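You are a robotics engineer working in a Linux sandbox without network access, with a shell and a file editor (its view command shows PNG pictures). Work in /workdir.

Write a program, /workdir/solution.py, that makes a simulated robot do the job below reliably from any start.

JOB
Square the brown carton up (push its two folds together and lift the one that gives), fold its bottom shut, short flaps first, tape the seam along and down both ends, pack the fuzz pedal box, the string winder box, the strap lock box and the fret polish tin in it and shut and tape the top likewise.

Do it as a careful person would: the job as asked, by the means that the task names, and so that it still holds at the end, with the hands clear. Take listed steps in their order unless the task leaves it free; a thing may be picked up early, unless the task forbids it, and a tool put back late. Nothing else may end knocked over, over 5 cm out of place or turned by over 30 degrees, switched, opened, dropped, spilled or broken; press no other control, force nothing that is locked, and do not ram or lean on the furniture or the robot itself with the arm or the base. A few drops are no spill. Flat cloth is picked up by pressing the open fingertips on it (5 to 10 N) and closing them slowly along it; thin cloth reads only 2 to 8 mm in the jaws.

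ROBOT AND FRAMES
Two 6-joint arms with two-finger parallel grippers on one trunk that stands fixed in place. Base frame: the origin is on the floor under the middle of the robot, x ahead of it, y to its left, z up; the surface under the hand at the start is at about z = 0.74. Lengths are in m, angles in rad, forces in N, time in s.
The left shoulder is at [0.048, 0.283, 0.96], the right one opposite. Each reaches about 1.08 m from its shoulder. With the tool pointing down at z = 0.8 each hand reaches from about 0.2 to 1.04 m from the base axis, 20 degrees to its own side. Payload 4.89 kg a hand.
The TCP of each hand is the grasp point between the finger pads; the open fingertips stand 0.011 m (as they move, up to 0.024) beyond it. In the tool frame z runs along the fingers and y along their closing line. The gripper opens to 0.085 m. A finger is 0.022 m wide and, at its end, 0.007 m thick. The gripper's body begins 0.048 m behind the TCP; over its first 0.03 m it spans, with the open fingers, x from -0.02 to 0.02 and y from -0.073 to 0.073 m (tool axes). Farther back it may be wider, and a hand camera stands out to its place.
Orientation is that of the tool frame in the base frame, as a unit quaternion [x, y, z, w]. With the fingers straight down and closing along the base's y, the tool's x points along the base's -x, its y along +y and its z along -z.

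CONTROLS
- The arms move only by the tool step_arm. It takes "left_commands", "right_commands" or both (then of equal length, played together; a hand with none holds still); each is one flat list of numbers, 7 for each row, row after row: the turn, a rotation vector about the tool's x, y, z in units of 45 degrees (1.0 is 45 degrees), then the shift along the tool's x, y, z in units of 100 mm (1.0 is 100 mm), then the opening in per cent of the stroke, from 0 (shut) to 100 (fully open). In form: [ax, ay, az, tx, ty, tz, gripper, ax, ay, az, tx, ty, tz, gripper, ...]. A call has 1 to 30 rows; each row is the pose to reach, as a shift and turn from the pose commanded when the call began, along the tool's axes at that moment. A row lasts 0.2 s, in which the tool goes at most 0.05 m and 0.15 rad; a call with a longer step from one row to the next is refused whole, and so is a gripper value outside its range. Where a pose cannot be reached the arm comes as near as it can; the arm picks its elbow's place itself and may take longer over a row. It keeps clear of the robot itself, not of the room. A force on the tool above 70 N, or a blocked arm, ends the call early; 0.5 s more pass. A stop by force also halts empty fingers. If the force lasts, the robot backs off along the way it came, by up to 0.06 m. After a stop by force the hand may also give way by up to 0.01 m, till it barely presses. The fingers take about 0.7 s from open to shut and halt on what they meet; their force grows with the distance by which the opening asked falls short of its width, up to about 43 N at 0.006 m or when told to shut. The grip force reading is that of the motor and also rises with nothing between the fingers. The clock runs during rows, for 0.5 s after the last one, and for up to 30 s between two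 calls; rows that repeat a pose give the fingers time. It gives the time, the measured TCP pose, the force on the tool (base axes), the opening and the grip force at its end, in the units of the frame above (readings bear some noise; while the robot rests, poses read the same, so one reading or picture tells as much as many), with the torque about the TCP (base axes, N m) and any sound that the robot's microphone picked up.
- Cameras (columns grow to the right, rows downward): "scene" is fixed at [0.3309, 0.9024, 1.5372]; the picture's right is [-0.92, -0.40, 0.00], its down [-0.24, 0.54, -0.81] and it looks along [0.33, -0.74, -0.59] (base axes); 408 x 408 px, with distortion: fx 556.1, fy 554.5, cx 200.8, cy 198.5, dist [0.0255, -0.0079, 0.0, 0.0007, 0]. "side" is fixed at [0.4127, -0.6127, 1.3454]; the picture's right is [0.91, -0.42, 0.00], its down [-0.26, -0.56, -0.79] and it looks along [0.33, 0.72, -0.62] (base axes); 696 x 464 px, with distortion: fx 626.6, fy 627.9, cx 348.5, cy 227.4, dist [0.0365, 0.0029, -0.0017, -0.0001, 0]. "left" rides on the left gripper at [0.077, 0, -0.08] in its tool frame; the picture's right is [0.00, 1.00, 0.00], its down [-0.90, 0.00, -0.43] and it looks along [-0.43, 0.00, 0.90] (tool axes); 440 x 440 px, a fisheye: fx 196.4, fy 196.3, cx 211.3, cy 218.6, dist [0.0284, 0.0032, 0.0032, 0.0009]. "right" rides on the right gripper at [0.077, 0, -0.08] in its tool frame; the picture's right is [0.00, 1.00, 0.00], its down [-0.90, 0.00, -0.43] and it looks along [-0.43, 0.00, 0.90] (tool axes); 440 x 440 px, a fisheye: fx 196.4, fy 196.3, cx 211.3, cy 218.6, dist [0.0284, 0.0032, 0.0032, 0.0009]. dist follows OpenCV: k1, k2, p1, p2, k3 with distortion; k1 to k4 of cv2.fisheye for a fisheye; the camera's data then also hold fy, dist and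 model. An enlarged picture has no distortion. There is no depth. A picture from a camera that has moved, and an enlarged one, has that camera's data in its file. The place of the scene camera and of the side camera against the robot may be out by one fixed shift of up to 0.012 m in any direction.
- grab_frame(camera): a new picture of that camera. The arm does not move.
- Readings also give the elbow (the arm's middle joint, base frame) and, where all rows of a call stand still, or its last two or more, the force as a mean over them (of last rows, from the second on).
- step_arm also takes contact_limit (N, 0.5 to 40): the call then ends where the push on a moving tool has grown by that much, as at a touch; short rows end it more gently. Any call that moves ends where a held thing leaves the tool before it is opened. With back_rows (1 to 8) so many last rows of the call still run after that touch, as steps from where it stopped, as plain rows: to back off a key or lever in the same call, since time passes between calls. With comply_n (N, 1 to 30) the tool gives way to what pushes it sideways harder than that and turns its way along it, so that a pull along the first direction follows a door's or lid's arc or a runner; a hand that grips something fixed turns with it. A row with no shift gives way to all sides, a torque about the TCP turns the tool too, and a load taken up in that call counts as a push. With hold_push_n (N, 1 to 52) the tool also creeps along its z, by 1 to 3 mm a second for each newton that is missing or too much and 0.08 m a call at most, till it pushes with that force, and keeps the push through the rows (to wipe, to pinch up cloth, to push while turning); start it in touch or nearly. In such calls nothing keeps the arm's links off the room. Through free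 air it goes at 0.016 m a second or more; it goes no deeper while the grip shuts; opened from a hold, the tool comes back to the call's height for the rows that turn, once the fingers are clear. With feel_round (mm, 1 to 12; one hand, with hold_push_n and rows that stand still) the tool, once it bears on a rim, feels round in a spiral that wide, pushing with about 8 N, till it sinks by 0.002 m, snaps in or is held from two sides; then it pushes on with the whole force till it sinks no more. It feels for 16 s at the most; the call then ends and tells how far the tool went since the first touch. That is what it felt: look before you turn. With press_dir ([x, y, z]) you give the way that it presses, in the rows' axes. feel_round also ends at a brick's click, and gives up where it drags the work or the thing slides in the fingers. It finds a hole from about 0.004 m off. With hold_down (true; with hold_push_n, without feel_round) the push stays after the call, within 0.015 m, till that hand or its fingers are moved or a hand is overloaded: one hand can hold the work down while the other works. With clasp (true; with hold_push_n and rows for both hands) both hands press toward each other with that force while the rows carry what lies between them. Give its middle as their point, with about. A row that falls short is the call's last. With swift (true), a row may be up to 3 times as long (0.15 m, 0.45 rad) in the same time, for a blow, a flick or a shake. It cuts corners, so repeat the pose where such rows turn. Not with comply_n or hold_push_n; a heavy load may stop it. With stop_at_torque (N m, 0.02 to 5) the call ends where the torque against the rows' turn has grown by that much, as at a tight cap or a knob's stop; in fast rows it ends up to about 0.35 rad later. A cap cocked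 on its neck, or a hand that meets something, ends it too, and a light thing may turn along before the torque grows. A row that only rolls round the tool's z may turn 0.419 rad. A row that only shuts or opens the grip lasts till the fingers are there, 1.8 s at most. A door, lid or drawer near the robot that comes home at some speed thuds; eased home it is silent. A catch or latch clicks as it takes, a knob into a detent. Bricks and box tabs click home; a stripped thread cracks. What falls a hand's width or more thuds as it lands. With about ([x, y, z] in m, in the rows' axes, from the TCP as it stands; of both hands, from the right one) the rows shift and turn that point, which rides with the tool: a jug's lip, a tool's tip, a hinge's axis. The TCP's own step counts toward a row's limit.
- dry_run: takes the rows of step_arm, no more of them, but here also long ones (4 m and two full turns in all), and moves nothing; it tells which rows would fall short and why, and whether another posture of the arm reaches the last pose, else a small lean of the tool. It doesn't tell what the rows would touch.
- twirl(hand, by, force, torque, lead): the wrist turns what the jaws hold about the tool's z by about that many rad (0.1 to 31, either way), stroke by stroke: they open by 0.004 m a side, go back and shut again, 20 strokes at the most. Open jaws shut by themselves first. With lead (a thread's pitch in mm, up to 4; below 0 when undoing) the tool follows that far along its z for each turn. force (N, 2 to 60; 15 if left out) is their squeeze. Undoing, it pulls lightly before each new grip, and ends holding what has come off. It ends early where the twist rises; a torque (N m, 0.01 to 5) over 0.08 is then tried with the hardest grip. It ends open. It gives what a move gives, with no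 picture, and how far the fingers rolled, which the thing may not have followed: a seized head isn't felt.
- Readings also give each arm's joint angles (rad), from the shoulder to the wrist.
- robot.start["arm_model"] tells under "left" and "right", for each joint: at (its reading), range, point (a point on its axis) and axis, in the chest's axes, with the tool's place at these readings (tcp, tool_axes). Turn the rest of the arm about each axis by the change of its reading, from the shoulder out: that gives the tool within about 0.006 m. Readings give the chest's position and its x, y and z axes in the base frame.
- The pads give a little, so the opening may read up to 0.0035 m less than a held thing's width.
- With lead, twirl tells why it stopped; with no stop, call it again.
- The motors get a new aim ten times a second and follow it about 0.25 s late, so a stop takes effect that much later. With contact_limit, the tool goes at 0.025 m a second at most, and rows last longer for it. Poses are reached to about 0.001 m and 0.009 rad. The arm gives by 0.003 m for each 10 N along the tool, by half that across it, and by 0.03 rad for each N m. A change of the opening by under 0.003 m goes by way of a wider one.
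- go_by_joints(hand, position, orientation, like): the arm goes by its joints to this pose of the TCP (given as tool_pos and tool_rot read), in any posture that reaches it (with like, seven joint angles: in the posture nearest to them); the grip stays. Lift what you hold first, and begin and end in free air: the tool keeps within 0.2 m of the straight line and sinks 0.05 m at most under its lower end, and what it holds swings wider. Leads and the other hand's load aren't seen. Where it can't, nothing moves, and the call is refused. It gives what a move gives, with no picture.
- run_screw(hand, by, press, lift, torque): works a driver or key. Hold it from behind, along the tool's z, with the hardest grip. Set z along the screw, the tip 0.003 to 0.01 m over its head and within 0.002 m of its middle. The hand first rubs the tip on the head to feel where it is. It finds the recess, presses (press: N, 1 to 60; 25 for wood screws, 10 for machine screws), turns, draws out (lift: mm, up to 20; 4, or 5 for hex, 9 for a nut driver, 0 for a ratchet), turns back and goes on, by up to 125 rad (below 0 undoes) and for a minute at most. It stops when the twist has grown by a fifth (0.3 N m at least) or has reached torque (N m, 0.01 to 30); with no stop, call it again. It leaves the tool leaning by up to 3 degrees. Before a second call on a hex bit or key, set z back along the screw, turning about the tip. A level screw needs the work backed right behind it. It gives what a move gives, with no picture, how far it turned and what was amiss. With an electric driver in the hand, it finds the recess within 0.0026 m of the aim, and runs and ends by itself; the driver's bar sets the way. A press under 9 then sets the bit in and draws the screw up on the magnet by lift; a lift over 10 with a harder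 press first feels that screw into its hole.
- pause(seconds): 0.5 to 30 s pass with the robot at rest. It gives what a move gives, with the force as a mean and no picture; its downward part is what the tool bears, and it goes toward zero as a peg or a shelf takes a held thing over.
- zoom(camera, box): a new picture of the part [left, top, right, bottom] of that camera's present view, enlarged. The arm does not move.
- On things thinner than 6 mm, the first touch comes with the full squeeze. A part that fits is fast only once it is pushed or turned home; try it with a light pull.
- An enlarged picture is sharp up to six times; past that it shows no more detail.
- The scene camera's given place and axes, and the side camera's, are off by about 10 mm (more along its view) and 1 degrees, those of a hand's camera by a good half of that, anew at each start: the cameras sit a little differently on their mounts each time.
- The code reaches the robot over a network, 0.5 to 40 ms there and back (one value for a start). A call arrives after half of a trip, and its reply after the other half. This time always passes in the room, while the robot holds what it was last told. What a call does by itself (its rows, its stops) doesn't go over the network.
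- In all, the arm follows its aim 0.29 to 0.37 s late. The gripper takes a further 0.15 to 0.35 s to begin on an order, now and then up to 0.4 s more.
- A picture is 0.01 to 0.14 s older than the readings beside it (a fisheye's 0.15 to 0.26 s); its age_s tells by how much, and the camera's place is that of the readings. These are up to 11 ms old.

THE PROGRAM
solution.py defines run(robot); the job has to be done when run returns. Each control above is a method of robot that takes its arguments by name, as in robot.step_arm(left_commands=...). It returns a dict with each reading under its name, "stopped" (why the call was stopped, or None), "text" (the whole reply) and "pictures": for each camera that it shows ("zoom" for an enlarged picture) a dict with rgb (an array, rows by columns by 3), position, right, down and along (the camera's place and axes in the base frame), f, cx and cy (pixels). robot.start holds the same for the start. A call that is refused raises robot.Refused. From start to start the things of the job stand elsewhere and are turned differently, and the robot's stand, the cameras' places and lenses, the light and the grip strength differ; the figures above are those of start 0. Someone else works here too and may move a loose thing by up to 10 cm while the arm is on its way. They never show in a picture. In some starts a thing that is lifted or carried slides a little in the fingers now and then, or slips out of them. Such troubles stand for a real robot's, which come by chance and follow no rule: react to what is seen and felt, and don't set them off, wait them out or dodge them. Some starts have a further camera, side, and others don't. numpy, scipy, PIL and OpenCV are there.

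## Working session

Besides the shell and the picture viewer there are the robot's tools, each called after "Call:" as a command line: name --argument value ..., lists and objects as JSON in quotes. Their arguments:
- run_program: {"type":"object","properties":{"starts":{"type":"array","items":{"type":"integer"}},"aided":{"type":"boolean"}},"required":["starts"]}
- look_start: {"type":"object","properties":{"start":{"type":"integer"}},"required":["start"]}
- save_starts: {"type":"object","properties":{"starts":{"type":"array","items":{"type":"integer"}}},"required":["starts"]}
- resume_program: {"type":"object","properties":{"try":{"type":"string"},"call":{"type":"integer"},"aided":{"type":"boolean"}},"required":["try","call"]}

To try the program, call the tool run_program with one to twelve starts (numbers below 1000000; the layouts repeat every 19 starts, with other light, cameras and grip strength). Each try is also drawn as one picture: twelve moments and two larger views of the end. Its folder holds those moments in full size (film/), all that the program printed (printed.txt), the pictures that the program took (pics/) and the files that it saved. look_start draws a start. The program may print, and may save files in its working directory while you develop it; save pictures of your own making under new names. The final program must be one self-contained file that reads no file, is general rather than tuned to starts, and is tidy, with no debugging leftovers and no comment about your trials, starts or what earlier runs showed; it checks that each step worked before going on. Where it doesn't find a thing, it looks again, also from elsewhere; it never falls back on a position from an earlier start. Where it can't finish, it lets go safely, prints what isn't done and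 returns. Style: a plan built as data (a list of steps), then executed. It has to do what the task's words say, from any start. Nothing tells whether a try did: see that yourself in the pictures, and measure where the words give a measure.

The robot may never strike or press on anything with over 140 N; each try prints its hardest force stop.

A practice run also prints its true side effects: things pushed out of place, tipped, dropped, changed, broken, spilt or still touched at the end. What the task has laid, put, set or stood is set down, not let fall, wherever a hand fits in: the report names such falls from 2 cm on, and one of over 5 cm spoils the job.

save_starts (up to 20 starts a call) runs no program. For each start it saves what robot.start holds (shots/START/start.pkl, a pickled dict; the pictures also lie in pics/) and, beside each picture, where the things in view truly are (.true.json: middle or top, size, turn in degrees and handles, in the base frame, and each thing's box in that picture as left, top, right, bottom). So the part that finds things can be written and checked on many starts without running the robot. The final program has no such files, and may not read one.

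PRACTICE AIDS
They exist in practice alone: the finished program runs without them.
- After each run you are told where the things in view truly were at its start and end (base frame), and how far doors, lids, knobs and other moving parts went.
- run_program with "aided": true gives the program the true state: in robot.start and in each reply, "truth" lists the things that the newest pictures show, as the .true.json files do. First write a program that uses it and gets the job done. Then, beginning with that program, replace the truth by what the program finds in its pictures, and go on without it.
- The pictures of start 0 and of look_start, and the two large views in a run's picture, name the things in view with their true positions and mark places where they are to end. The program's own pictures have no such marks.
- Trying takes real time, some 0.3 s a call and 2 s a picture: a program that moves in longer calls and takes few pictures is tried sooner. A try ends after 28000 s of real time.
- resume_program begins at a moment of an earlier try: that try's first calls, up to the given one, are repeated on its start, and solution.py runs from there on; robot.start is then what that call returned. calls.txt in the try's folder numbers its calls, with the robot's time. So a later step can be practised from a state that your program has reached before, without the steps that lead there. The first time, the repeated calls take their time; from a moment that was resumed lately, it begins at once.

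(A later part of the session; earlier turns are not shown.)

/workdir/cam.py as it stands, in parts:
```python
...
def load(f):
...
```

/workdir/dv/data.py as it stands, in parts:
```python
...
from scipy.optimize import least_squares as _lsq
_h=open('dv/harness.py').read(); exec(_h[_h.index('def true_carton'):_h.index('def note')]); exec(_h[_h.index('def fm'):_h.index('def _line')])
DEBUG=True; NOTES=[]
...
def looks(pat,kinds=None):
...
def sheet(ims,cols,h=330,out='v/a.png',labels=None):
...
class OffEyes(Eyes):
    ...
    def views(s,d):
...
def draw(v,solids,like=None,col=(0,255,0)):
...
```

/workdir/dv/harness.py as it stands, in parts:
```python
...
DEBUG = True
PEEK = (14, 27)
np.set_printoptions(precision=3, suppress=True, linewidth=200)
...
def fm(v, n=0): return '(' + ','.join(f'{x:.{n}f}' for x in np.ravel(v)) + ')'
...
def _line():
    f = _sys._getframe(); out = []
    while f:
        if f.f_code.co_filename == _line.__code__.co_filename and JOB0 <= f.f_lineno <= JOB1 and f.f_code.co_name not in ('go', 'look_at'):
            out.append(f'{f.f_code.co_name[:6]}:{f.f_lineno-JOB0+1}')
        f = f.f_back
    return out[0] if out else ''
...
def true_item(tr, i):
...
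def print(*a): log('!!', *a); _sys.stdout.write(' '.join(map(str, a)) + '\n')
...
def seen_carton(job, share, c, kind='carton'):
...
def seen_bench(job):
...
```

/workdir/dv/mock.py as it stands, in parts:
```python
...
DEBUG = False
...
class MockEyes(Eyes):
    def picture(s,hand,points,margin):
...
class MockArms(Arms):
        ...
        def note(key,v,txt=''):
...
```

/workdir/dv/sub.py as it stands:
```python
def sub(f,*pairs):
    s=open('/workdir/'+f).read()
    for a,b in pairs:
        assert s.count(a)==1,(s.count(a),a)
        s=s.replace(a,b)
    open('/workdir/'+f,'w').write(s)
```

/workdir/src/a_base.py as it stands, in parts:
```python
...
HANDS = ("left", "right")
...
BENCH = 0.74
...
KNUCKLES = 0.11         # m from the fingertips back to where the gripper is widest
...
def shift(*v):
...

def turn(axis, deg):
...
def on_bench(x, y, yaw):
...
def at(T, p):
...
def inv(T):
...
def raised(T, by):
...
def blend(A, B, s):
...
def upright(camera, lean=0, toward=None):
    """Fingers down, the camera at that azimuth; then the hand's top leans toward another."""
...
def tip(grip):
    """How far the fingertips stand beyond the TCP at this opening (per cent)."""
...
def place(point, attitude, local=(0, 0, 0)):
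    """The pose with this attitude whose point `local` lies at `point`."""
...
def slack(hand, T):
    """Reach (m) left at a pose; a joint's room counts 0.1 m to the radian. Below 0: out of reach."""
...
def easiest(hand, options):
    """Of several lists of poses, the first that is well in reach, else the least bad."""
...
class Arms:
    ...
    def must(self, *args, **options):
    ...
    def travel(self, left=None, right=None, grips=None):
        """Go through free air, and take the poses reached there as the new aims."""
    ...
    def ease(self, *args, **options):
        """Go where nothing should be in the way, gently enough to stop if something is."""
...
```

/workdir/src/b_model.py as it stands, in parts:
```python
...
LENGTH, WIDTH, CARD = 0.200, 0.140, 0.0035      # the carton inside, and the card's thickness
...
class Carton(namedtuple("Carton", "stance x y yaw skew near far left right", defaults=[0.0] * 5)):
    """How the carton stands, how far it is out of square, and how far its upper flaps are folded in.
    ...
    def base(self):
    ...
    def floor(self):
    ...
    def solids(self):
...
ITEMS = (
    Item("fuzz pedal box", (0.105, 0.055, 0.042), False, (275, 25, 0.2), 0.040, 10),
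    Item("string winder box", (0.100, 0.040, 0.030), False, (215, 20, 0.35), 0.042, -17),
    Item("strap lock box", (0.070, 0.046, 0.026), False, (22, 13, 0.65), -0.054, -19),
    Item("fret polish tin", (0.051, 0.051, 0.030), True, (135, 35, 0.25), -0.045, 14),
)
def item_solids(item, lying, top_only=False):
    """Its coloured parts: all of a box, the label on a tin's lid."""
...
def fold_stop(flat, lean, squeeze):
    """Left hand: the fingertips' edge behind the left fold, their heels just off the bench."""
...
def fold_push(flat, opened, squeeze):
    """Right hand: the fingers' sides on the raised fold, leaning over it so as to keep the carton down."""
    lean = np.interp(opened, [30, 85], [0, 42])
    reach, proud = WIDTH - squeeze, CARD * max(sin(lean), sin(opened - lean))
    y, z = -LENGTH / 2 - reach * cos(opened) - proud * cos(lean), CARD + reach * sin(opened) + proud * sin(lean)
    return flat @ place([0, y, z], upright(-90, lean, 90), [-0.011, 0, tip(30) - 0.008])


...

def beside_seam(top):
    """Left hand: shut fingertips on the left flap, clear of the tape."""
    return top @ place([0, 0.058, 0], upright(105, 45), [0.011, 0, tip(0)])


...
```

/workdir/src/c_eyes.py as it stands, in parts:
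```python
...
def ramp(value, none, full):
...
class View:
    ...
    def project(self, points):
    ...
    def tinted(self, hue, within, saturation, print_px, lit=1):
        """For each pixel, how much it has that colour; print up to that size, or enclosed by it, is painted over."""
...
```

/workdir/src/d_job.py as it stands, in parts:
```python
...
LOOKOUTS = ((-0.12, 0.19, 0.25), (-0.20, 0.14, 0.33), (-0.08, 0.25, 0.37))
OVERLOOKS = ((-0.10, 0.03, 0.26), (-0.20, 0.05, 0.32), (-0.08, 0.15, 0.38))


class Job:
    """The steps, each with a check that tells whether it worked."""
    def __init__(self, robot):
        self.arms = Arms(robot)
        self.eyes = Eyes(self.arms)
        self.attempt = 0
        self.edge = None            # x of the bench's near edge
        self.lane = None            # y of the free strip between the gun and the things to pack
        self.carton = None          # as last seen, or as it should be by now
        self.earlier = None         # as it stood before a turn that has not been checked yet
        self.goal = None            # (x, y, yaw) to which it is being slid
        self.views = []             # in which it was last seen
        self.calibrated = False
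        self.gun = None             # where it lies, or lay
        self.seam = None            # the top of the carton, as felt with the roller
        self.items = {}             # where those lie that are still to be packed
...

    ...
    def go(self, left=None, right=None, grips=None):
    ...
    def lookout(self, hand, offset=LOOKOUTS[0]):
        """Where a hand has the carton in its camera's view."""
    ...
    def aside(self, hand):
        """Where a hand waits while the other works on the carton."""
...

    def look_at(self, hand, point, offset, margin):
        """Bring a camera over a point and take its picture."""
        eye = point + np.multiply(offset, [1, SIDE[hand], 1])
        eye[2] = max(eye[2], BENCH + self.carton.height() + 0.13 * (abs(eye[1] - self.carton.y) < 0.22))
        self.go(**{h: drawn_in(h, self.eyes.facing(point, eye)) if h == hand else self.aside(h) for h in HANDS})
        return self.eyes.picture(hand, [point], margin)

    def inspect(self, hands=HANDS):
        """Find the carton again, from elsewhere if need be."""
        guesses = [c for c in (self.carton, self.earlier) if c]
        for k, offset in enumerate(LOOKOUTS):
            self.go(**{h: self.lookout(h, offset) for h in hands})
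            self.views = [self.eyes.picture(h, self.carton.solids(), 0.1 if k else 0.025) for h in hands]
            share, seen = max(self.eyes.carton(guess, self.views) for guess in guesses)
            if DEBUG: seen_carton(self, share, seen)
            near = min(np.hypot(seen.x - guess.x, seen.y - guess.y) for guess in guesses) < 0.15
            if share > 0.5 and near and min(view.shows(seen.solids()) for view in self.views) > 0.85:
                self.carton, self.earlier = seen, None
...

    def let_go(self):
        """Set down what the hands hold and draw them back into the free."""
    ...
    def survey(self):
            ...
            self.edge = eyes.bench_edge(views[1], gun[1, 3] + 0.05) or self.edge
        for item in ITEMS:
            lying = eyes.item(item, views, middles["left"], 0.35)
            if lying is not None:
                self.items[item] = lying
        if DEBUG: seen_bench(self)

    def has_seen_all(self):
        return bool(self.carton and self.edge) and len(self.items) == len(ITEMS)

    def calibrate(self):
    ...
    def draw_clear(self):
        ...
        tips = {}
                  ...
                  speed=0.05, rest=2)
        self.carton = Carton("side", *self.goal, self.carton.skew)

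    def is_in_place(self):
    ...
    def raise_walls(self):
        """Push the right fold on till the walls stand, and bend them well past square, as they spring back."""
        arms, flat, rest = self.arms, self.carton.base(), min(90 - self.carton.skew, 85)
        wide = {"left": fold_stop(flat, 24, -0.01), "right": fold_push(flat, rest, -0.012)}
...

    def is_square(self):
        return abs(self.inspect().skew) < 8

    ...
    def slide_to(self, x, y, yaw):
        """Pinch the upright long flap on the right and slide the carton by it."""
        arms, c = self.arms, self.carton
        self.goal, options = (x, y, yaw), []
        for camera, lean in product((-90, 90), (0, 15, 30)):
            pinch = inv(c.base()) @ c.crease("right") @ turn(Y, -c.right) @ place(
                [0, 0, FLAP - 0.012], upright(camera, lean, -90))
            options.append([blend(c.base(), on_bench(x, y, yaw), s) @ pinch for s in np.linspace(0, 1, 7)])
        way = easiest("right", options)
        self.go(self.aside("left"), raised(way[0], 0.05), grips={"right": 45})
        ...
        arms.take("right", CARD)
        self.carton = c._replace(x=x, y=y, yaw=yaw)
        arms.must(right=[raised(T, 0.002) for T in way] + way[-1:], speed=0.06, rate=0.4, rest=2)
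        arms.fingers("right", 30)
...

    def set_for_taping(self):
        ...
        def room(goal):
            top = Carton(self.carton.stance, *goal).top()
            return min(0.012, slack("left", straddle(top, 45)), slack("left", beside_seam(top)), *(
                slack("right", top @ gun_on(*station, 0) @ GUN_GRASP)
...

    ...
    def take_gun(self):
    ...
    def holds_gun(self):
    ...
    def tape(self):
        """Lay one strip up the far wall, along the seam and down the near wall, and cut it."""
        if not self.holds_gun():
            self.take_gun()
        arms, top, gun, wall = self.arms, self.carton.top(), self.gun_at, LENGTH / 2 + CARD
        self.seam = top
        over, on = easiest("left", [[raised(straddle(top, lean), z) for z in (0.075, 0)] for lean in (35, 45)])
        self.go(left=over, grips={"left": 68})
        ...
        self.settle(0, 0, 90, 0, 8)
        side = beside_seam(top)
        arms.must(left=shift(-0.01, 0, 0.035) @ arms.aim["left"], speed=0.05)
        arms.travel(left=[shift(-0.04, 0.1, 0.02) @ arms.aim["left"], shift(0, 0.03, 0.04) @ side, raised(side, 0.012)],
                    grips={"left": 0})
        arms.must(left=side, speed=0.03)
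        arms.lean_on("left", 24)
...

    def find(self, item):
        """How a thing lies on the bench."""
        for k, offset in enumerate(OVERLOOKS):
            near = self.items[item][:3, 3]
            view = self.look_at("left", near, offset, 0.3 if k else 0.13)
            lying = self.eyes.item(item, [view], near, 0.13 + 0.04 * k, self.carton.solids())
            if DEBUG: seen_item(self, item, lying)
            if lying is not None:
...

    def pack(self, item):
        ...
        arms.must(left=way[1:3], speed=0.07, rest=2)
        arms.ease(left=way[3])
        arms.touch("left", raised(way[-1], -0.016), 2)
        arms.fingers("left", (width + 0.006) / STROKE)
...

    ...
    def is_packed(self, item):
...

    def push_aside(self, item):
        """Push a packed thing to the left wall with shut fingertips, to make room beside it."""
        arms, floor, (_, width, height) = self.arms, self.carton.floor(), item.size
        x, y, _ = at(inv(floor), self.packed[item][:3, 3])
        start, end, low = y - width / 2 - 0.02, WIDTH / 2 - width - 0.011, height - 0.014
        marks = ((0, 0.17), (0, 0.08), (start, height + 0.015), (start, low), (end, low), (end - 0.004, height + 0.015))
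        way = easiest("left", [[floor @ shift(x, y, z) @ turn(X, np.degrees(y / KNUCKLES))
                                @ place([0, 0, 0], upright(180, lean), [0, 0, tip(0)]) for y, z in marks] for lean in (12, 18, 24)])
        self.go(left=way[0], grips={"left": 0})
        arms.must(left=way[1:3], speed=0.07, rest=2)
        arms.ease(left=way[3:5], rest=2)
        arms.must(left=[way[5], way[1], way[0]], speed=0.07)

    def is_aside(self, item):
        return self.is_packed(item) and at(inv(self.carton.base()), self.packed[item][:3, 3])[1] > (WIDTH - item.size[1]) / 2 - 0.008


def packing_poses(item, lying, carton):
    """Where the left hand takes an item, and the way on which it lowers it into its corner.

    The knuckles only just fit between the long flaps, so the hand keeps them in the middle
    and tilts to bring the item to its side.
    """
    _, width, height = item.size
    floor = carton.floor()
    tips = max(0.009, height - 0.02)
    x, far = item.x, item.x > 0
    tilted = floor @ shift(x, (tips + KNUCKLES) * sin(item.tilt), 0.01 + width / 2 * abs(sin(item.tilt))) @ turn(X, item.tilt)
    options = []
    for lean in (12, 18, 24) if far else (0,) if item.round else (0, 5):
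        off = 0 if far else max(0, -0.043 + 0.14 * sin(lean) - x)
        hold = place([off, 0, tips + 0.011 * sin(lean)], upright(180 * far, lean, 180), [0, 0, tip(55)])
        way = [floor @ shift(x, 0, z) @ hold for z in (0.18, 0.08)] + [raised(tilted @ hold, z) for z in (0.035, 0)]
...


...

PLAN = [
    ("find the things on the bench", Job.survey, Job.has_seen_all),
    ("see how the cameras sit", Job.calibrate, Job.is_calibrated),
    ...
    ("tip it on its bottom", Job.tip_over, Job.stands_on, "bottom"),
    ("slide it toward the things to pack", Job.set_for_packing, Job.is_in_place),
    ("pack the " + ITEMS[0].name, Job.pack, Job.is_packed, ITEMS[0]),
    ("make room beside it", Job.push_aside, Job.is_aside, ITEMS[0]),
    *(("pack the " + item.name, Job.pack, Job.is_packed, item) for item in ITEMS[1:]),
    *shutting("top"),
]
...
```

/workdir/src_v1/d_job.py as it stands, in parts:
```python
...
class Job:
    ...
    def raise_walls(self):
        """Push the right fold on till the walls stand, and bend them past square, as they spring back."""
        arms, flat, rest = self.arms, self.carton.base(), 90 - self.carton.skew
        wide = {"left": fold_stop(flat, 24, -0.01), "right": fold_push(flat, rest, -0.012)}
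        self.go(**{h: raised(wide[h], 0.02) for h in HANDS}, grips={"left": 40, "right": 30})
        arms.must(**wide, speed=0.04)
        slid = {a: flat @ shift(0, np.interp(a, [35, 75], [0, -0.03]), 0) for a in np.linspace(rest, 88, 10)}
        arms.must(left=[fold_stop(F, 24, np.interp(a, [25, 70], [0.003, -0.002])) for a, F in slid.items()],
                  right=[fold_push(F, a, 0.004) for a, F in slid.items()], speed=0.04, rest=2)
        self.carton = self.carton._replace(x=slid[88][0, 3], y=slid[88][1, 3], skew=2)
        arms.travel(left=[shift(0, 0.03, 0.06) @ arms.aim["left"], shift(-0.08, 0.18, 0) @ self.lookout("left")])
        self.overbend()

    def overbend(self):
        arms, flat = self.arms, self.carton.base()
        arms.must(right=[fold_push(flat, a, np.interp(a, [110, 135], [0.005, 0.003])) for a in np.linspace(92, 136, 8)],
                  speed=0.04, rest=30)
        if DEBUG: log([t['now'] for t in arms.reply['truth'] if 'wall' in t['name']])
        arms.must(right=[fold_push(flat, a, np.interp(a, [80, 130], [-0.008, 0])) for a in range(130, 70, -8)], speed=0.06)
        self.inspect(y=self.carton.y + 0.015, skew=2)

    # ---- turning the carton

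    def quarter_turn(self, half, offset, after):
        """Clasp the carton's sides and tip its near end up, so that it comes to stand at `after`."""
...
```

```bash
cd /workdir; cat > dv/x10.py <<'E'
exec(open('/workdir/dv/data.py').read())
ims=[]
for d in looks('050_start13',['bench']):
    e=OffEyes(d); v=e.views(d)[0]; i=ITEMS[2]; T=true_item(d['truth'],i)
    like=v.tinted(*i.colour,.016*v.f/np.linalg.norm(v.camera[:3,3]-[.78,.05,.74]))
    p=v.project(T[:3,3]).astype(int); sl=np.s_[max(0,p[1]-70):p[1]+70,max(0,p[0]-70):p[0]+70]
    print(v.rgb.shape,p,T[:3,3])
    ims+=[draw(v,item_solids(i,T)),draw(v,[])[sl],(like*255).astype(np.uint8)[sl]]
sheet(ims,3,330)
E
python3 dv/x10.py
```

```text
(440, 440, 3) [307 276] [0.761 0.194 0.74 ]
(440, 440, 3) [313 252] [0.761 0.194 0.74 ]
(440, 440, 3) [333 260] [0.761 0.194 0.74 ]
```

View /workdir/v/a.png

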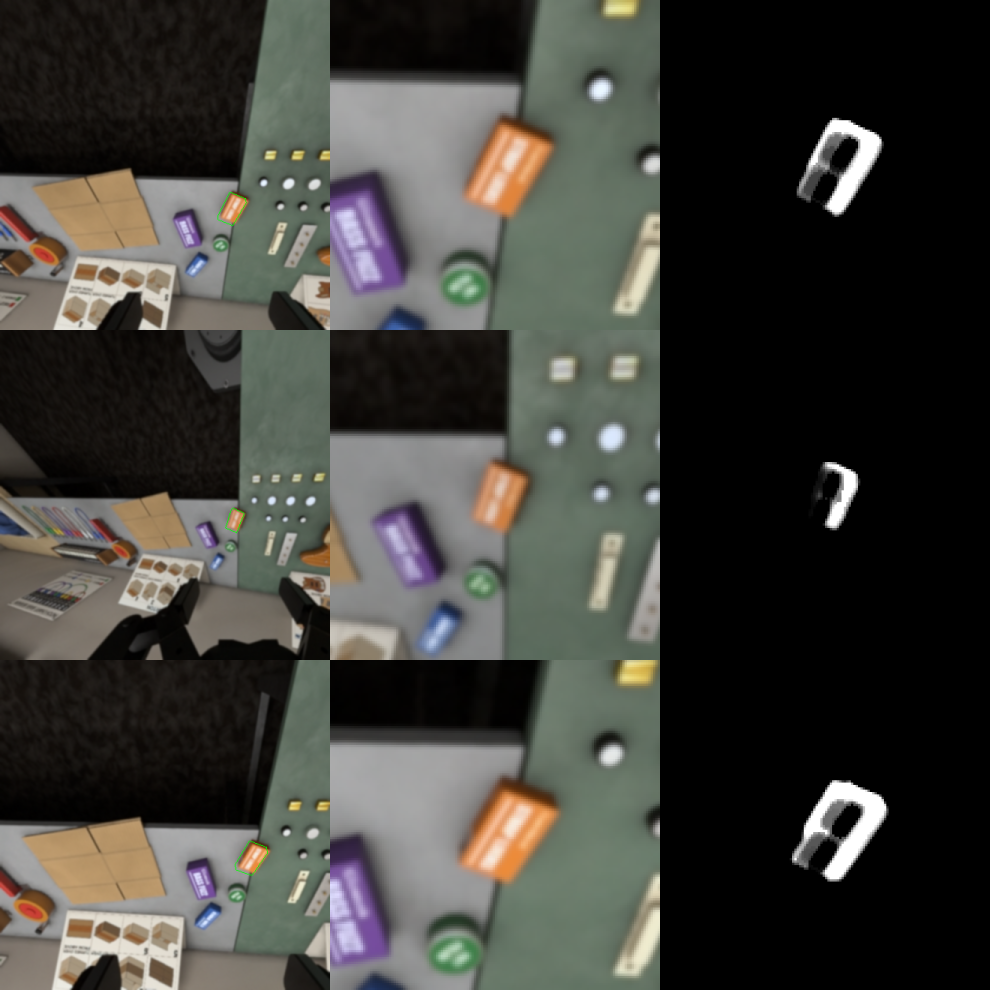

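```bash
cd /workdir; ls runs/050_start17 | grep -vE "look_|state_"; for d in runs/04[5-9]* runs/050*; do echo $d $(sed -n '/== 4 /,/== 5/p' $d/log.txt 2>/dev/null | grep -E "raise_.*r\(|\[1[23][0-9]\.0|SEEN" | sed -n '5,8p' | sed -E 's/.*raise_:[0-9]+//; s/f\(0,0,0,0\).*//' | tr -d '\n' | cut -c1-230); done; cat dv/mock.py
```

```text
calls.txt
film
film.png
log.txt
pics
printed.txt
solution.py
runs/045_start0
runs/046_start13
runs/046_start14
runs/046_start15
runs/046_start17
runs/046_start2
runs/046_start4
runs/046_start7
runs/046_start8
runs/047_start14 r(767,-163,862) F(0.2,-0.4,0.8) g26 r(767,-163,862) F(0.0,-0.5,0.7) g26 r(767,-301,908) F(0.4,-0.7,-0.3) g26 SEEN 0.77 side 770,-132 y0.0 s5.1
runs/047_start4 r(632,-154,861) F(0.1,-0.4,1.0) g26 r(632,-154,861) F(-0.1,-0.3,0.7) g26 [130.0, 50.0, 130.0] r(632,-293,907) F(0.1,-0.3,-0.4) g26
runs/048_start13 r(782,-248,862) F(-0.1,-0.2,1.0) g26 r(782,-248,862) F(-0.2,-0.2,0.7) g26 r(782,-388,908) F(0.0,0.1,0.6) g26 SEEN 0.84 side 783,-222 y-0.6 s3.6
runs/048_start14 r(767,-164,862) F(0.2,-0.5,0.6) g26 r(767,-164,862) F(0.0,-0.4,0.7) g26 r(768,-301,908) F(-0.1,0.1,0.2) g26 SEEN 0.80 side 768,-132 y0.8 s5.5
runs/049_start13
runs/050_start1 r(776,-129,860) F(-0.2,-0.5,0.9) g26 r(776,-129,860) F(-0.1,-0.5,0.7) g26 [126.0, 54.0, 126.0] r(776,-271,906) F(0.1,-0.5,1.0) g26
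runs/050_start10 r(617,-238,861) F(-0.0,-0.3,0.7) g26 r(617,-237,861) F(0.0,-0.3,0.7) g26 r(619,-378,908) F(0.5,0.4,-0.2) g26 SEEN 0.89 side 616,-207 y0.5 s3.2
runs/050_start13
runs/050_start14 r(768,-162,862) F(0.1,-0.6,0.6) g26 r(768,-162,862) F(0.0,-0.4,0.7) g26 [130.0, 50.0, 130.0] r(767,-300,909) F(-0.5,-0.2,0.5) g26
runs/050_start17 r(718,-328,862) F(0.2,-0.2,0.8) g26 r(718,-328,862) F(0.2,-0.4,0.8) g26 [131.0, 49.0, 131.0] r(718,-468,908) F(-0.5,-0.2,0.5) g26
runs/050_start6 r(720,-187,861) F(-0.1,-0.5,1.0) g26 r(720,-187,861) F(-0.0,-0.4,0.9) g26 r(720,-325,908) F(0.5,-0.3,-0.2) g26 SEEN 0.79 side 721,-151 y-0.1 s6.4
"""Runs the job on a robot that only follows its rows; reports reach and clearances.  mock.py LAYOUTS [deep(D/C) [steps]]"""
import sys, json, pickle
sys.path.insert(0,'/workdir')
import geo
for f in ('a_base','b_model','c_eyes','d_job'): exec(compile(open(f'/workdir/src/{f}.py').read(),f,'exec'))
DEBUG = False
np.set_printoptions(precision=3,suppress=True)
LAY=json.load(open('/workdir/layouts.json'))
class Fake:
    class Refused(Exception): pass
    def __init__(s,n):
        s.start=pickle.load(open(f'/workdir/shots/{n}/start.pkl','rb')); s.o=dict(s.start); s.rows=[]; s.calls=0; s.time=0; s.pics=0
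        s.T={}; s.g=dict(left=100,right=100); s.width={}
        for h in HANDS:
            T=shift(s.o[h+'_tool_pos']); T[:3,:3]=Rotation.from_quat(s.o[h+'_tool_rot']).as_matrix(); s.T[h]=T
    def step_arm(s,**kw):
        s.calls+=1; T0=dict(s.T); R={h:np.reshape(kw[h+'_commands'],(-1,7)) for h in HANDS if h+'_commands' in kw}
        n=len(next(iter(R.values()))); s.time+=.2*n+.5; stop=None
        if 'contact_limit' in kw and s.job.mock_touch: n=max(1,int(n*.6)); stop='touch'
        for i in range(n):
            for h,r in R.items():
                D=shift(r[i,3:6]/10); D[:3,:3]=cv2.Rodrigues(r[i,:3]*np.pi/4)[0]; T=T0[h]@D
                d,a=apart(s.T[h],T); assert d<=.0501 and a<=.1501,(d,a); s.T[h]=T; s.g[h]=r[i,6]; assert 0<=r[i,6]<=100
                if r[i,6]>0: s.width.pop(h,None)
            s.rows.append((dict(s.T),{h:max(s.g[h],s.width.get(h,0)/STROKE) for h in HANDS},s.job.carton,GUN_GRASP if s.job.holds_gun() else None,dict(s.job.items),list(R),line()))
        o=dict(s.o,stopped=stop,text='heard: snap' if s.job.holds_gun() and 'hold_push_n' not in kw else '')
        for h in HANDS:
            o[h+'_tool_pos']=s.T[h][:3,3]; o[h+'_tool_rot']=Rotation.from_matrix(s.T[h][:3,:3]).as_quat(); o[h+'_ft_force']=[0,10*SIDE[h],0]; o[h+'_finger_gap']=max(s.g[h]*.00085,s.width.get(h,0))
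        s.o=o; return o
def line():
    f=sys._getframe(); out=[]
    while f:
        if f.f_code.co_filename=='d_job' and f.f_code.co_name not in('go','look_at'): out.append(f.f_lineno)
        f=f.f_back
    return out[0]
class MockEyes(Eyes):
    def picture(s,hand,points,margin):
        r=s.arms.robot; r.pics+=1
        class R:
            def zoom(_,camera,box):
                C=s.arms.pose(hand)@s.mount[hand]; f,c=s.lens[hand]; m=(np.array(box[:2])+box[2:])/2-c; a=np.linalg.norm(m)/f
                C=C@turn([-m[1],m[0],1e-9],np.degrees(a)); F=220*2**.5/np.tan(2**.5*(box[2]-box[0])/2/f)
                return dict(pictures=dict(zoom=dict(rgb=np.zeros((440,440,3)),position=C[:3,3],right=C[:3,0],along=C[:3,2],f=F,cx=219.5,cy=219.5)))
        s.arms.robot=R(); v=Eyes0.picture(s,hand,points,margin); s.arms.robot=r; return v
    def balance(s,*a): pass
    def bench_edge(s,*a): return .6+s.lay['off'][0]
    def seen(s,what,solids,views):
        k=max(v.shows(solids) for v in views)
        if k<1: print('   only partly in view',what,k)
    def flat_carton(s,V,*a): c=Carton('side',*s.lay['C'],88); s.seen('flat',c.solids(),V); return c
    def gun(s,V,*a):
        dx,dy=s.lay['off']; G=on_bench(*s.lay.get('G',[.717+dx,-.398+dy,8]))@shift(0,0,GUN_HALF); s.seen('gun',gun_solids(G),V); return G
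    def item(s,i,V,near,within,*a,packed=False):
        T=on_bench(*s.lay[i.name]) if not packed else s.job.carton.base()@shift(i.x,np.sign(i.tilt)*.04,0); s.seen(i.name,item_solids(i,T),V); return T
    def carton(s,g,V):
        for v in V: s.seen('carton',g.solids(),[v])
        return 1,g
    def calibrate(s,g,V):
        for v in V: s.seen('cal',g.solids(),[v])
        return g
    def fold(s,*a): return 60
    def taped(s,*a): return np.arange(26)>0
class MockArms(Arms):
    def touch(s,*a,**k):
        s.robot.job.mock_touch=True; r=Arms.touch(s,*a,**k); s.robot.job.mock_touch=False; return r
    def take(s,h,w): s.robot.width[h]=w; Arms.take(s,h,w)
Eyes0=Eyes; Eyes=MockEyes
def one(n,deep,only):
    r=Fake(n); job=Job(r); job.arms.__class__=MockArms; job.eyes.lay=LAY[n]; r.job=job.eyes.job=job; job.mock_touch=False
    if 'patch' in globals(): patch(job)
    room=geo.room(*LAY[n]['off']); out=[]; prev={}
    for k,(what,step,check,*args) in enumerate(PLAN+[('end',Job.let_go,lambda j:1)]):
        r.rows=[]; job.earlier=None; step(job,*args); job.earlier=None
        if not check(job,*args): print('check fails',what)
        bad={}
        if only and k not in only: prev={}; continue
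        def note(key,v,txt=''):
            if key not in bad or v<bad[key][0]: bad[key]=(v,txt)
        for i,(T,g,c,held,items,moving,ln) in enumerate(r.rows):
            for h in moving:
                q,reach=joints(h,T[h]); m=np.minimum(q-JOINT_RANGE[:,0],JOINT_RANGE[:,1]-q)
                if reach<.004: note((ln,h[0],'reach'),reach)
                if m.min()<.04: note((ln,h[0],f'j{m.argmin()+1}'),m.min()/10)
                if h in prev and np.abs(q-prev[h]).max()>.6: note((ln,h[0],'JUMP'),0)
                prev[h]=q
            if deep and (i%3==0 or i==len(r.rows)-1) and c is not None:
                B={h:geo.body(h,T[h],g[h]) for h in HANDS}
                if held is not None: B['right'].update(geo.gunbody(T['right']@inv(held)))
                obs=dict(room); obs.update({i.name[:6]:(P@shift(0,0,i.size[2]/2),np.array(i.size)/2) for i,P in items.items() if i not in args})
                if held is None: obs.update(roll=(job.gun@shift(.134,.0245,0),np.array([.055,.055,.029])),handle=(job.gun,np.array([.07,.011,.016])))
                for h in moving:
                    for d,a,b in geo.clear(B[h],obs,.006):
                        if not(b=='bench' and a in('pad','roll','roller','plate','handle')) and not(b=='handle' and a=='pad'): note((ln,h[0],a+'/'+b),d)
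                    for d,a,b in geo.clear({k:v for k,v in B[h].items() if k not in('roller','plate') and (k!='pad' or step in(Job.pack,Job.push_aside))},dict(enumerate(c.panels())),.004):
                        if step in(Job.pack,Job.push_aside) or 'C' in deep: note((ln,h[0],f'{a}/C{b}'),d)
                if np.linalg.norm(T['left'][:3,3]-T['right'][:3,3])<.7:
                    for d,a,b in geo.between(B['left'],B['right'],.06)[:1]:
                        if d<.01 or {a,b}&{'w1','w2','w3','knob','fore','body'}: note((ln,'l',a+'/r.'+b),d)
        if bad: print(f'{n:2d} {k:2d} {what[:14]:14s}',' '.join(f'{a}{b}:{c}{v*1000:+.0f}' for (a,b,c),(v,_) in bad.items())[:230])
    return r
if __name__=='__main__':
    ls=range(19) if sys.argv[1]=='all' else eval('['+sys.argv[1]+']')
    for n in ls: r=one(n,sys.argv[2] if len(sys.argv)>2 and sys.argv[2]!='-' else '',eval('['+sys.argv[3]+']') if len(sys.argv)>3 else None)
    print('calls',r.calls,'pics',r.pics,'time',r.time)
```

```bash
cd /workdir; for d in runs/047_start4 runs/048_start1[34] runs/050_start{14,6,10,17}; do echo $d $(grep -m1 "SEEN bench" $d/log.txt | sed -E 's/.*bench ([0-9.]{5})[0-9]* .*gun (\([-0-9,]*\)).*/\1 \2/'); for r in '/== 6 /,/== 10/' '/== 21 /,/== 25/'; do sed -n "${r}p" $d/log.txt | grep -E "SEEN 0" | awk '{printf "   %s %s %s |", $4,$5,$6}'; echo; done; done; cat layouts.json | python3 -c "
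import json,sys
for k,l in enumerate(json.load(sys.stdin)):
    print(k,l['off'],l.get('G'),[ (round(v[0],2),round(v[1],2)) for n,v in l.items() if n not in('off','G','C')])"
```

```text
runs/047_start4 0.554 (662,-464)
   692,-136 y-13.4 s10.0 |   709,-133 y-20.1 s2.5 |   710,-133 y-19.7 s3.2 |   709,-133 y-20.1 s2.6 |   710,-133 y-19.8 s3.2 |   710,-133 y-20.1 s2.7 |   709,-133 y-19.7 s3.2 |   709,-133 y-20.0 s2.6 |   710,-133 y-19.8 s3.1 |

runs/048_start13 0.708 (852,-556)
   842,-227 y-13.1 s8.6 |   859,-225 y-18.6 s2.6 |   845,-220 y-18.9 s2.5 |   843,-225 y-19.2 s0.3 |

runs/048_start14 0.696 (822,-473)
   830,-143 y-12.6 s7.8 |   851,-143 y-17.1 s2.3 |   838,-138 y-16.8 s2.4 |   834,-147 y-15.5 s2.1 |

runs/050_start14 0.696 (823,-473)
   832,-143 y-12.8 s10.5 |   854,-140 y-19.5 s2.5 |   841,-134 y-19.5 s2.5 |   838,-139 y-19.0 s1.2 |
   819,-137 y-12.0 s-1.1 |   824,-139 y-12.1 s-1.2 |   822,-139 y-12.0 s-1.4 |   823,-138 y-12.1 s-1.2 |
runs/050_start6 0.646 (759,-497)
   783,-167 y-13.2 s12.1 |   802,-160 y-21.3 s2.6 |   789,-153 y-21.5 s2.6 |   790,-151 y-21.6 s2.3 |
   772,-163 y-13.0 s-2.6 |   777,-163 y-12.2 s-2.6 |   775,-163 y-12.3 s-2.7 |   775,-163 y-12.2 s-2.7 |
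runs/050_start10 0.546 (660,-547)
   691,-219 y-23.3 s9.1 |   708,-219 y-29.1 s2.5 |   695,-210 y-29.2 s2.7 |   697,-209 y-29.4 s2.3 |

runs/050_start17 0.646 (816,-636)
   794,-307 y-17.3 s9.8 |   811,-304 y-24.0 s2.5 |   799,-296 y-23.9 s2.1 |   794,-305 y-22.1 s1.9 |

0 [0, 0] [0.717, -0.398, 5.0] [(0.68, 0.15), (0.9, 0.19), (0.66, 0.24), (0.8, 0.2)]
1 [0.1, -0.05] None [(0.8, 0.11), (0.95, 0.25), (0.84, 0.24), (0.92, 0.17)]
2 [0, -0.15] [0.733, -0.582, 4] [(0.88, 0.14), (0.84, 0.02), (0.7, 0.03), (0.96, 0.04)]
3 [0, -0.05] [0.704, -0.448, 4.5] [(0.7, 0.09), (0.81, 0.08), (0.89, 0.17), (0.63, 0.2)]
4 [-0.05, -0.05] [0.6619999999999999, -0.46699999999999997, -3] [(0.65, 0.09), (0.82, 0.13), (0.59, 0.22), (0.7, 0.18)]
5 [0, -0.05] [0.725, -0.456, 5] [(0.7, 0.09), (0.9, 0.14), (0.7, 0.23), (0.81, 0.15)]
6 [0.05, -0.1] None [(0.75, 0.04), (0.92, 0.15), (0.74, 0.17), (0.84, 0.12)]
7 [-0.05, 0] [0.726, -0.399, -14.0] [(0.63, 0.16), (0.87, 0.23), (0.72, 0.17), (0.76, 0.26)]
8 [0, -0.15] [0.762, -0.571, 2] [(0.66, -0.02), (0.8, 0.07), (0.7, 0.12), (0.91, 0.08)]
9 [0, -0.1] [0.719, -0.491, 3] [(0.71, 0.06), (0.86, 0.06), (0.64, 0.19), (0.83, 0.17)]
10 [-0.05, -0.15] None [(0.65, -0.01), (0.79, -0.01), (0.64, 0.15), (0.82, 0.1)]
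11 [0, -0.1] [0.718, -0.502, 3] [(0.7, 0.04), (0.89, 0.11), (0.65, 0.17), (0.77, 0.15)]
12 [0, -0.2] None [(0.79, -0.06), (0.83, 0.07), (0.67, 0.03), (0.95, 0.01)]
13 [0.1, -0.1] [0.851, -0.556, 10] [(0.83, 0.07), (0.98, 0.09), (0.76, 0.19), (0.88, 0.17)]
14 [0.1, -0.05] [0.826, -0.46299999999999997, -7] [(0.8, 0.11), (1.0, 0.12), (0.8, 0.23), (0.89, 0.21)]
15 [-0.05, -0.15] [0.667, -0.548, 5.0] [(0.65, -0.01), (0.86, 0.01), (0.65, 0.06), (0.76, 0.1)]
16 [0, -0.1] None [(0.74, 0.04), (0.92, 0.12), (0.68, 0.12), (0.8, 0.14)]
17 [0.05, -0.2] [0.812, -0.635, 1] [(0.72, -0.04), (0.91, -0.01), (0.7, 0.08), (0.8, 0.04)]
18 [0.05, 0] None [(0.74, 0.17), (0.89, 0.13), (0.73, 0.29), (0.91, 0.22)]
```

```bash
cd /workdir; cat > dv/moved.py <<'E'
exec(open('/workdir/dv/data.py').read())
last={}
for d in looks(sys.argv[1]):
    for n,t in d['truth'].items():
        if n.endswith((' wall',' flap')) or n=='brown carton': continue
        k=(d['run'],n); c=np.array(t['centre'])
        if k in last and np.linalg.norm(c-last[k][0])>.008 and not (c[2]>.757+0*len(n) and d['kind']=='inside') and not(last[k][2]): print(d['id'],d['kind'],n,last[k][1],fm(last[k][0]*1e3),'->',fm(c*1e3),'tilt',t.get('tilt'))
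        packed=k in last and (last[k][2] or (n in [i.name for i in ITEMS] and d.get('carton') and d['carton'][0]=='bottom' and np.hypot(*(c[:2]-d['carton'][1:3]))<.1))
        last[k]=(c,d['id'][-3:],packed)
E
python3 dv/moved.py '0[45]*' 2>&1 | tail -60
```

```text
Traceback (most recent call last):
  File "/workdir/dv/moved.py", line 6, in <module>
    k=(d['run'],n); c=np.array(t['centre'])
                               ~^^^^^^^^^^
KeyError: 'centre'
```

```bash
cd /workdir; sed -i "s/if n.endswith((' wall',' flap')) or n=='brown carton': continue/if n.endswith((' wall',' flap')) or n=='brown carton' or 'centre' not in t: continue/" dv/moved.py; python3 dv/moved.py '0[45]*' 2>&1 | tail -40; python3 - <<'E'
import pickle
d=pickle.load(open('/workdir/runs/050_start17/look_106.pkl','rb'))
for n,t in d['truth'].items():
    if 'tape' in n: print(t)
E
```

```text
050s10/251 item bass knob 234 (602,370,749) -> (602,315,749) tilt 0
050s10/254 item bass knob 251 (602,315,749) -> (546,205,749) tilt 0
050s10/275 item bass knob 254 (546,205,749) -> (602,315,749) tilt 0
050s10/278 item bass knob 275 (602,315,749) -> (546,205,749) tilt 0
050s10/299 item bass knob 278 (546,205,749) -> (602,315,749) tilt 0
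050s10/302 item bass knob 299 (602,315,749) -> (546,205,749) tilt 0
050s14/145 carton red tape gun 112 (921,-466,769) -> (659,-228,1120) tilt 90
050s14/199 carton fuzz pedal box 187 (797,113,761) -> (783,-38,768) tilt 0
050s14/211 item bass knob 187 (696,305,749) -> (752,360,749) tilt 0
050s14/225 carton string winder box 213 (1003,124,755) -> (786,-85,762) tilt 0
050s14/229 item bass knob 211 (752,360,749) -> (752,415,749) tilt 0
050s14/229 item bridge thumb nut 009 (696,360,750) -> (696,415,750) tilt 0
050s14/229 item bridge saddle 009 (640,415,749) -> (640,360,749) tilt 0
050s14/244 carton strap lock box 231 (796,230,753) -> (691,-91,760) tilt 0
050s14/248 item bridge thumb nut 231 (696,415,750) -> (696,360,750) tilt 0
050s14/264 carton fret polish tin 251 (888,208,755) -> (694,-29,762) tilt 0
050s14/310 gun red tape gun 145 (659,-228,1120) -> (922,-465,769) tilt 0
050s14/310 gun white patch plug 112 (914,-707,746) -> (914,-751,746) tilt 90
050s14/310 gun bass knob 251 (752,415,749) -> (696,305,749) tilt 0
050s14/342 carton red tape gun 310 (922,-465,769) -> (637,-247,1050) tilt 90
050s6/057 carton bass knob 009 (702,420,749) -> (646,255,749) tilt 0
050s6/114 gun blue patch plug 028 (864,-663,746) -> (864,-707,746) tilt 90
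050s6/147 carton red tape gun 114 (859,-473,769) -> (617,-228,1119) tilt 93
050s6/167 carton red tape gun 147 (617,-228,1119) -> (858,-476,769) tilt 0
050s6/194 item bridge saddle 009 (590,365,749) -> (590,255,749) tilt 0
050s6/208 carton fuzz pedal box 196 (750,40,761) -> (734,-106,768) tilt 0
050s6/220 item bass knob 196 (646,255,749) -> (702,365,749) tilt 0
050s6/222 item bass knob 220 (702,365,749) -> (646,255,749) tilt 0
050s6/234 carton string winder box 222 (921,155,755) -> (737,-152,762) tilt 0
050s6/238 item bass knob 222 (646,255,749) -> (702,365,749) tilt 0
050s6/238 item bridge saddle 196 (590,255,749) -> (590,365,749) tilt 0
050s6/241 item bridge saddle 238 (590,365,749) -> (590,310,749) tilt 0
050s6/254 carton strap lock box 241 (736,175,753) -> (638,-155,760) tilt 0
050s6/258 item bridge thumb nut 241 (646,365,750) -> (646,310,750) tilt 0
050s6/261 item bass knob 258 (702,365,749) -> (646,255,749) tilt 0
050s6/274 carton fret polish tin 261 (840,125,755) -> (648,-92,762) tilt 0
050s6/320 gun bass knob 261 (646,255,749) -> (702,310,749) tilt 0
050s6/320 gun bridge saddle 241 (590,310,749) -> (590,255,749) tilt 0
050s6/352 carton red tape gun 320 (858,-476,769) -> (593,-273,1052) tilt 92
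050s6/360 peek red tape gun 352 (593,-273,1052) -> (776,-440,1040) tilt 38
{'name': 'red tape gun', 'centre': [0.91, -0.606, 0.769], 'size': [0.307, 0.125, 0.058], 'yaw': 5.0, 'tilt': 0, 'foot_top_z': [0.74, 0.798], 'handles': [[0.818, -0.632, 0.769]]}
```

```bash
cd /workdir; cat > dv/moved.py <<'E'
exec(open('/workdir/dv/data.py').read())
last={}; N=[i.name for i in ITEMS]+['red tape gun']
for d in looks(sys.argv[1]):
    for n,t in d['truth'].items():
        if n not in N or t.get('foot_top_z',[0])[0]>.744: continue
        k=(d['run'],n); c=np.array(t['centre'])
        if k in last and np.linalg.norm(c-last[k][0])>.008: print(d['id'],d['kind'],n,last[k][1],fm(last[k][0]*1e3),'->',fm(c*1e3),'tilt',t.get('tilt'))
        last[k]=(c,d['id'][-3:])
E
python3 dv/moved.py '0[45]*' 2>&1 | tail -20; grep -l "held thing left" runs/*/log.txt | wc -l; grep -h -B1 "held thing left" runs/0[45]*/log.txt | grep -E "^\[" | awk '{print $2}' | sort | uniq -c
```

```text
048s13/283 carton fuzz pedal box 269 (832,70,761) -> (559,-28,28) tilt 0
050s1/064 carton fuzz pedal box 051 (797,112,761) -> (786,122,761) tilt 0
050s1/073 carton fuzz pedal box 064 (786,122,761) -> (786,130,761) tilt 0
18
      2 let_go:83
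      3 quarte:141
      1 take_g:318
      2 tape:263
      1 tape:278
      6 tape:279
      6 tape:376
      7 tape:378
      1 tip_ov:216
      1 tip_ov:220
      5 tip_ov:221
```

```bash
cd /workdir; cat > /tmp/e.py <<'E'
exec(open('/workdir/dv/sub.py').read())
sub('src/b_model.py',
('lean = np.interp(opened, [30, 85], [0, 42])','lean = np.interp(opened, [30, 85, 97, 115], [0, 42, 42, 56])'),
('''def beside_seam(top):''','''def beside_seam(top, lean):'''),
('upright(105, 45), [0.011, 0, tip(0)])','upright(105, lean), [0.011, 0, tip(0)])'))
s=open('/workdir/src/d_job.py').read()
a=s.index('        arms, flat, rest = self.arms, self.carton.base(), min(90'); b=s.index('    def is_square')
s=s[:a]+'''        arms, flat, rest = self.arms, self.carton.base(), 90 - self.carton.skew
        if rest < 70:
            wide = {"left": fold_stop(flat, 24, -0.01), "right": fold_push(flat, rest, -0.012)}
            self.go(**{h: raised(wide[h], 0.02) for h in HANDS}, grips={"left": 40, "right": 30})
            arms.ease(**wide)
            room = np.clip(self.lane - 0.02 - self.carton.y, -0.03, 0)
            slid = {a: flat @ shift(0, room * ramp(a, rest + 15, rest + 55), 0) for a in np.linspace(rest, 97, 12)}
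            arms.must(left=[fold_stop(F, 24, np.interp(a, [25, 70], [0.003, -0.002])) for a, F in slid.items()],
                      right=[fold_push(F, a, np.interp(a, [80, 97], [0.004, 0.008])) for a, F in slid.items()],
                      speed=0.04, rest=2)
            flat, rest = slid[97], 97
            clear = shift(0, 0.012, 0.004) @ arms.aim["left"]
            arms.travel(left=[clear, shift(0, 0.02, 0.06) @ clear, shift(0, 0.08, 0) @ self.aside("left")])
        else:
            self.go(shift(0, 0.08, 0) @ self.aside("left"), raised(fold_push(flat, rest, -0.012), 0.02), grips={"right": 30})
            arms.ease(right=fold_push(flat, rest, -0.012))
        self.carton = self.carton._replace(x=flat[0, 3], y=flat[1, 3], skew=0)
        arms.must(right=[fold_push(flat, a, 0.008) for a in np.linspace(rest, OVERBEND + self.attempt, 10)], speed=0.04, rest=30)
        if DEBUG: note([t['now'] for t in arms.reply.get('truth', []) if 'wall' in t['name']])
        arms.must(right=[fold_push(flat, a, np.interp(a, [80, 130], [-0.01, 0])) for a in range(130, 70, -8)], speed=0.06)

'''+s[b:]
a=s.index('    def push_aside'); b=s.index('def packing_poses')
s=s[:a]+'''    def push_aside(self, item):
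        """Push a packed thing to the wall on its side with shut fingertips, to make room beside it."""
        arms, floor, (_, width, height), side = self.arms, self.carton.floor(), item.size, np.sign(item.tilt)
        x, y, _ = at(inv(floor), self.packed[item][:3, 3])
        start, end, low = side * y - width / 2 - 0.02, WIDTH / 2 - width - 0.011, height - 0.014
        marks = ((0, 0.17), (0, 0.08), (start, height + 0.015), (start, low), (end, low), (end - 0.004, height + 0.015))
        way = easiest("left", [[floor @ shift(x, side * y, z) @ turn(X, np.degrees(side * y / KNUCKLES))
                                @ place([0, 0, 0], attitude, [0, 0, tip(0)]) for y, z in marks]
                               for _, attitude in reaching_in(item)])
        self.go(left=way[0], grips={"left": 0})
        arms.must(left=way[1:3], speed=0.07, rest=2)
        arms.ease(left=way[3:5], rest=2)
        arms.must(left=[way[5], way[1], way[0]], speed=0.07)

    def is_aside(self, item):
        if not self.is_packed(item):
            return False
        y = at(inv(self.carton.base()), self.packed[item][:3, 3])[1]
        return np.sign(item.tilt) * y > (WIDTH - item.size[1]) / 2 - 0.008


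def reaching_in(item):
    """The leans and attitudes at which the left hand gets to an item's place, its camera inside the carton."""
    far = item.x > 0
    return [(lean, upright(180 * far, lean, 180)) for lean in ((12, 18, 24) if far else (0,) if item.round else (0, 5))]


'''+s[b:]
open('/workdir/src/d_job.py','w').write(s)
sub('src/d_job.py',
('''OVERLOOKS = ((-0.10, 0.03, 0.26), (-0.20, 0.05, 0.32), (-0.08, 0.15, 0.38))
''','''OVERLOOKS = ((-0.10, 0.03, 0.26), (-0.20, 0.05, 0.32), (-0.08, 0.15, 0.38))
OVERBEND = 134          # degrees from flat, for walls that spring back to square
'''),
('''        for item in ITEMS:
            lying = eyes.item(item, views, middles["left"], 0.35)
            if lying is not None:
                self.items[item] = lying
        if DEBUG: seen_bench(self)

    def has_seen_all(self):
        return bool(self.carton and self.edge) and len(self.items) == len(ITEMS)
''','''        if DEBUG: seen_bench(self)

    def has_seen_bench(self):
        return bool(self.carton and self.edge)
'''),
('''    def find(self, item):
        """How a thing lies on the bench."""
        for k, offset in enumerate(OVERLOOKS):
            near = self.items[item][:3, 3]
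            view = self.look_at("left", near, offset, 0.3 if k else 0.13)
            lying = self.eyes.item(item, [view], near, 0.13 + 0.04 * k, self.carton.solids())
''','''    def find_items(self):
        """Look over the bench to the left of the carton."""
        middle, margin = np.array([self.edge + 0.2, self.lane + 0.29, BENCH]), 0.17 + 0.03 * self.attempt
        self.bring_over("left", middle, OVERLOOKS[(self.attempt + 1) % 3])
        views = [self.eyes.picture("left", [middle + [x, 0, 0]], margin) for x in (-0.09, 0.09)]
        for item in ITEMS:
            lying = self.eyes.item(item, views, middle, margin + 0.09, self.carton.solids())
            if lying is not None:
                self.items[item] = lying
        if DEBUG: seen_bench(self)

    def has_seen_items(self):
        return len(self.items) == len(ITEMS)

    def find(self, item):
        """How a thing lies on the bench: where it was last seen, or else on the way from there to the carton."""
        last, carton = self.items[item][:3, 3], self.carton.base()[:3, 3]
        for share, offset, within in ((0, 0, 0.13), (0, 1, 0.2), (0.5, 2, 0.22), (1, 0, 0.28)):
            near = last + share * (carton - last)
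            view = self.look_at("left", near, OVERLOOKS[offset], within)
            lying = self.eyes.item(item, [view], near, within, self.carton.solids())
'''),
('''    def look_at(self, hand, point, offset, margin):
        """Bring a camera over a point and take its picture."""
''','''    def bring_over(self, hand, point, offset):
        """Bring a camera over a point, and the other hand out of its way."""
'''),
('''for h in HANDS})
        return self.eyes.picture(hand, [point], margin)
''','''for h in HANDS})

    def look_at(self, hand, point, offset, margin):
        self.bring_over(hand, point, offset)
        return self.eyes.picture(hand, [point], margin)
'''),
('''        """Pinch the upright long flap on the right and slide the carton by it."""
        arms, c = self.arms, self.carton
        self.goal, options = (x, y, yaw), []
''','''        """Pinch the upright long flap on the right and slide the carton by it.

        In a long turn the other side lags behind; a last stroke along the flap sets the carton square again.
        """
        arms, c = self.arms, self.carton
        self.goal, goal, options = (x, y, yaw), on_bench(x, y, yaw), []
        short = goal @ shift(-0.022 * ramp(yaw - c.yaw, 10, 50), 0, 0)
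'''),
('''            options.append([blend(c.base(), on_bench(x, y, yaw), s) @ pinch for s in np.linspace(0, 1, 7)])
''','''            options.append([blend(c.base(), short, s) @ pinch for s in np.linspace(0, 1, 7)] + [goal @ pinch])
'''),
('''self.carton = c._replace(x=x, y=y, yaw=yaw)
''','''self.earlier, self.carton = c, c._replace(x=x, y=y, yaw=yaw)
'''),
('''        self.carton = Carton("side", *self.goal, self.carton.skew)
''','''        self.earlier, self.carton = self.carton, Carton("side", *self.goal, self.carton.skew)
'''),
('''as it stood before a turn that''','''as it stood before a move that'''),
('''slack("left", beside_seam(top)), *(''','''slack("left", beside_seam(top, 50)), *('''),
('''        if not self.holds_gun():
            self.take_gun()
''','''        if self.attempt:
            self.let_go()
            self.take_gun()
'''),
('''for lean in (35, 45)])''','''for lean in (35, 45, 55)])'''),
('''        side = beside_seam(top)
        arms.must(left=shift(-0.01, 0, 0.035) @ arms.aim["left"], speed=0.05)
        arms.travel(left=[shift(-0.04, 0.1, 0.02) @ arms.aim["left"], shift(0, 0.03, 0.04) @ side, raised(side, 0.012)],
                    grips={"left": 0})
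''','''        *way, side = easiest("left", [[shift(0, y, z) @ beside_seam(top, lean) for y, z in ((0.03, 0.04), (0, 0.012), (0, 0))]
                                      for lean in (45, 53, 61)])
        arms.must(left=shift(-0.01, 0, 0.035) @ arms.aim["left"], speed=0.05)
        arms.travel(left=[shift(-0.04, 0.1, 0.02) @ arms.aim["left"], *way], grips={"left": 0})
'''),
('''        arms.ease(left=way[3])
        arms.touch''','''        if self.attempt < 2:        # the last time, it is set down on whatever lies in its place
            arms.ease(left=way[3])
        arms.touch'''),
('''    for lean in (12, 18, 24) if far else (0,) if item.round else (0, 5):
''','''    for lean, attitude in reaching_in(item):
'''),
('''upright(180 * far, lean, 180), [0, 0, tip(55)])''','''attitude, [0, 0, tip(55)])'''),
('''("find the things on the bench", Job.survey, Job.has_seen_all)''','''("find the carton and the tape gun", Job.survey, Job.has_seen_bench)'''),
('''    ("slide it toward the things to pack", Job.set_for_packing, Job.is_in_place),
    ("pack the " + ITEMS[0].name, Job.pack, Job.is_packed, ITEMS[0]),
    ("make room beside it", Job.push_aside, Job.is_aside, ITEMS[0]),
    *(("pack the " + item.name, Job.pack, Job.is_packed, item) for item in ITEMS[1:]),
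''','''    ("find the things to pack", Job.find_items, Job.has_seen_items),
    ("slide the carton toward them", Job.set_for_packing, Job.is_in_place),
    *packing(*ITEMS[:2]),
    *packing(*ITEMS[2:]),
'''),
('''PLAN = [
''','''def packing(first, beside):
    return [
        ("pack the " + first.name, Job.pack, Job.is_packed, first),
        ("make room beside the " + first.name, Job.push_aside, Job.is_aside, first),
        ("pack the " + beside.name, Job.pack, Job.is_packed, beside),
    ]


PLAN = [
'''),
('''abs(self.inspect().skew) < 8''','''abs(self.inspect().skew) < 4 + 2 * self.attempt'''),
('''        guesses = [c for c in (self.carton, self.earlier) if c]
        for k, offset in enumerate(LOOKOUTS):
            self.go(**{h: self.lookout(h, offset) for h in hands})
            self.views = [self.eyes.picture(h, self.carton.solids(), 0.1 if k else 0.025) for h in hands]
            share, seen = max(self.eyes.carton(guess, self.views) for guess in guesses)
            if DEBUG: seen_carton(self, share, seen)
            near = min(np.hypot(seen.x - guess.x, seen.y - guess.y) for guess in guesses) < 0.15
''','''        guesses = [c for c in (self.carton, self.earlier) if c]
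        for k, offset in enumerate(LOOKOUTS):
            self.go(**{h: self.lookout(h, offset) for h in hands})
            self.views = [self.eyes.picture(h, self.carton.solids(), 0.025 + 0.08 * k) for h in hands]
            share, seen = max(self.eyes.carton(guess, self.views) for guess in guesses)
            if DEBUG: seen_carton(self, share, seen)
            near = min(np.hypot(seen.x - guess.x, seen.y - guess.y) for guess in guesses) < 0.2
'''),
)
sub('dv/harness.py',('PEEK = (14, 27)','PEEK = (14, 29)'),("not in ('go', 'look_at')","not in ('go', 'look_at', 'bring_over')"))
sub('dv/mock.py',("not in('go','look_at')","not in('go','look_at','bring_over')"))
E
python3 /tmp/e.py; time python3 dv/mock.py all 2>&1 | tail -60
```

```text
   only partly in view strap lock box 0.875
calls 286 pics 66 time 980.4000000000003
real	0m55.192s
user	0m54.891s
sys	0m0.404s
```

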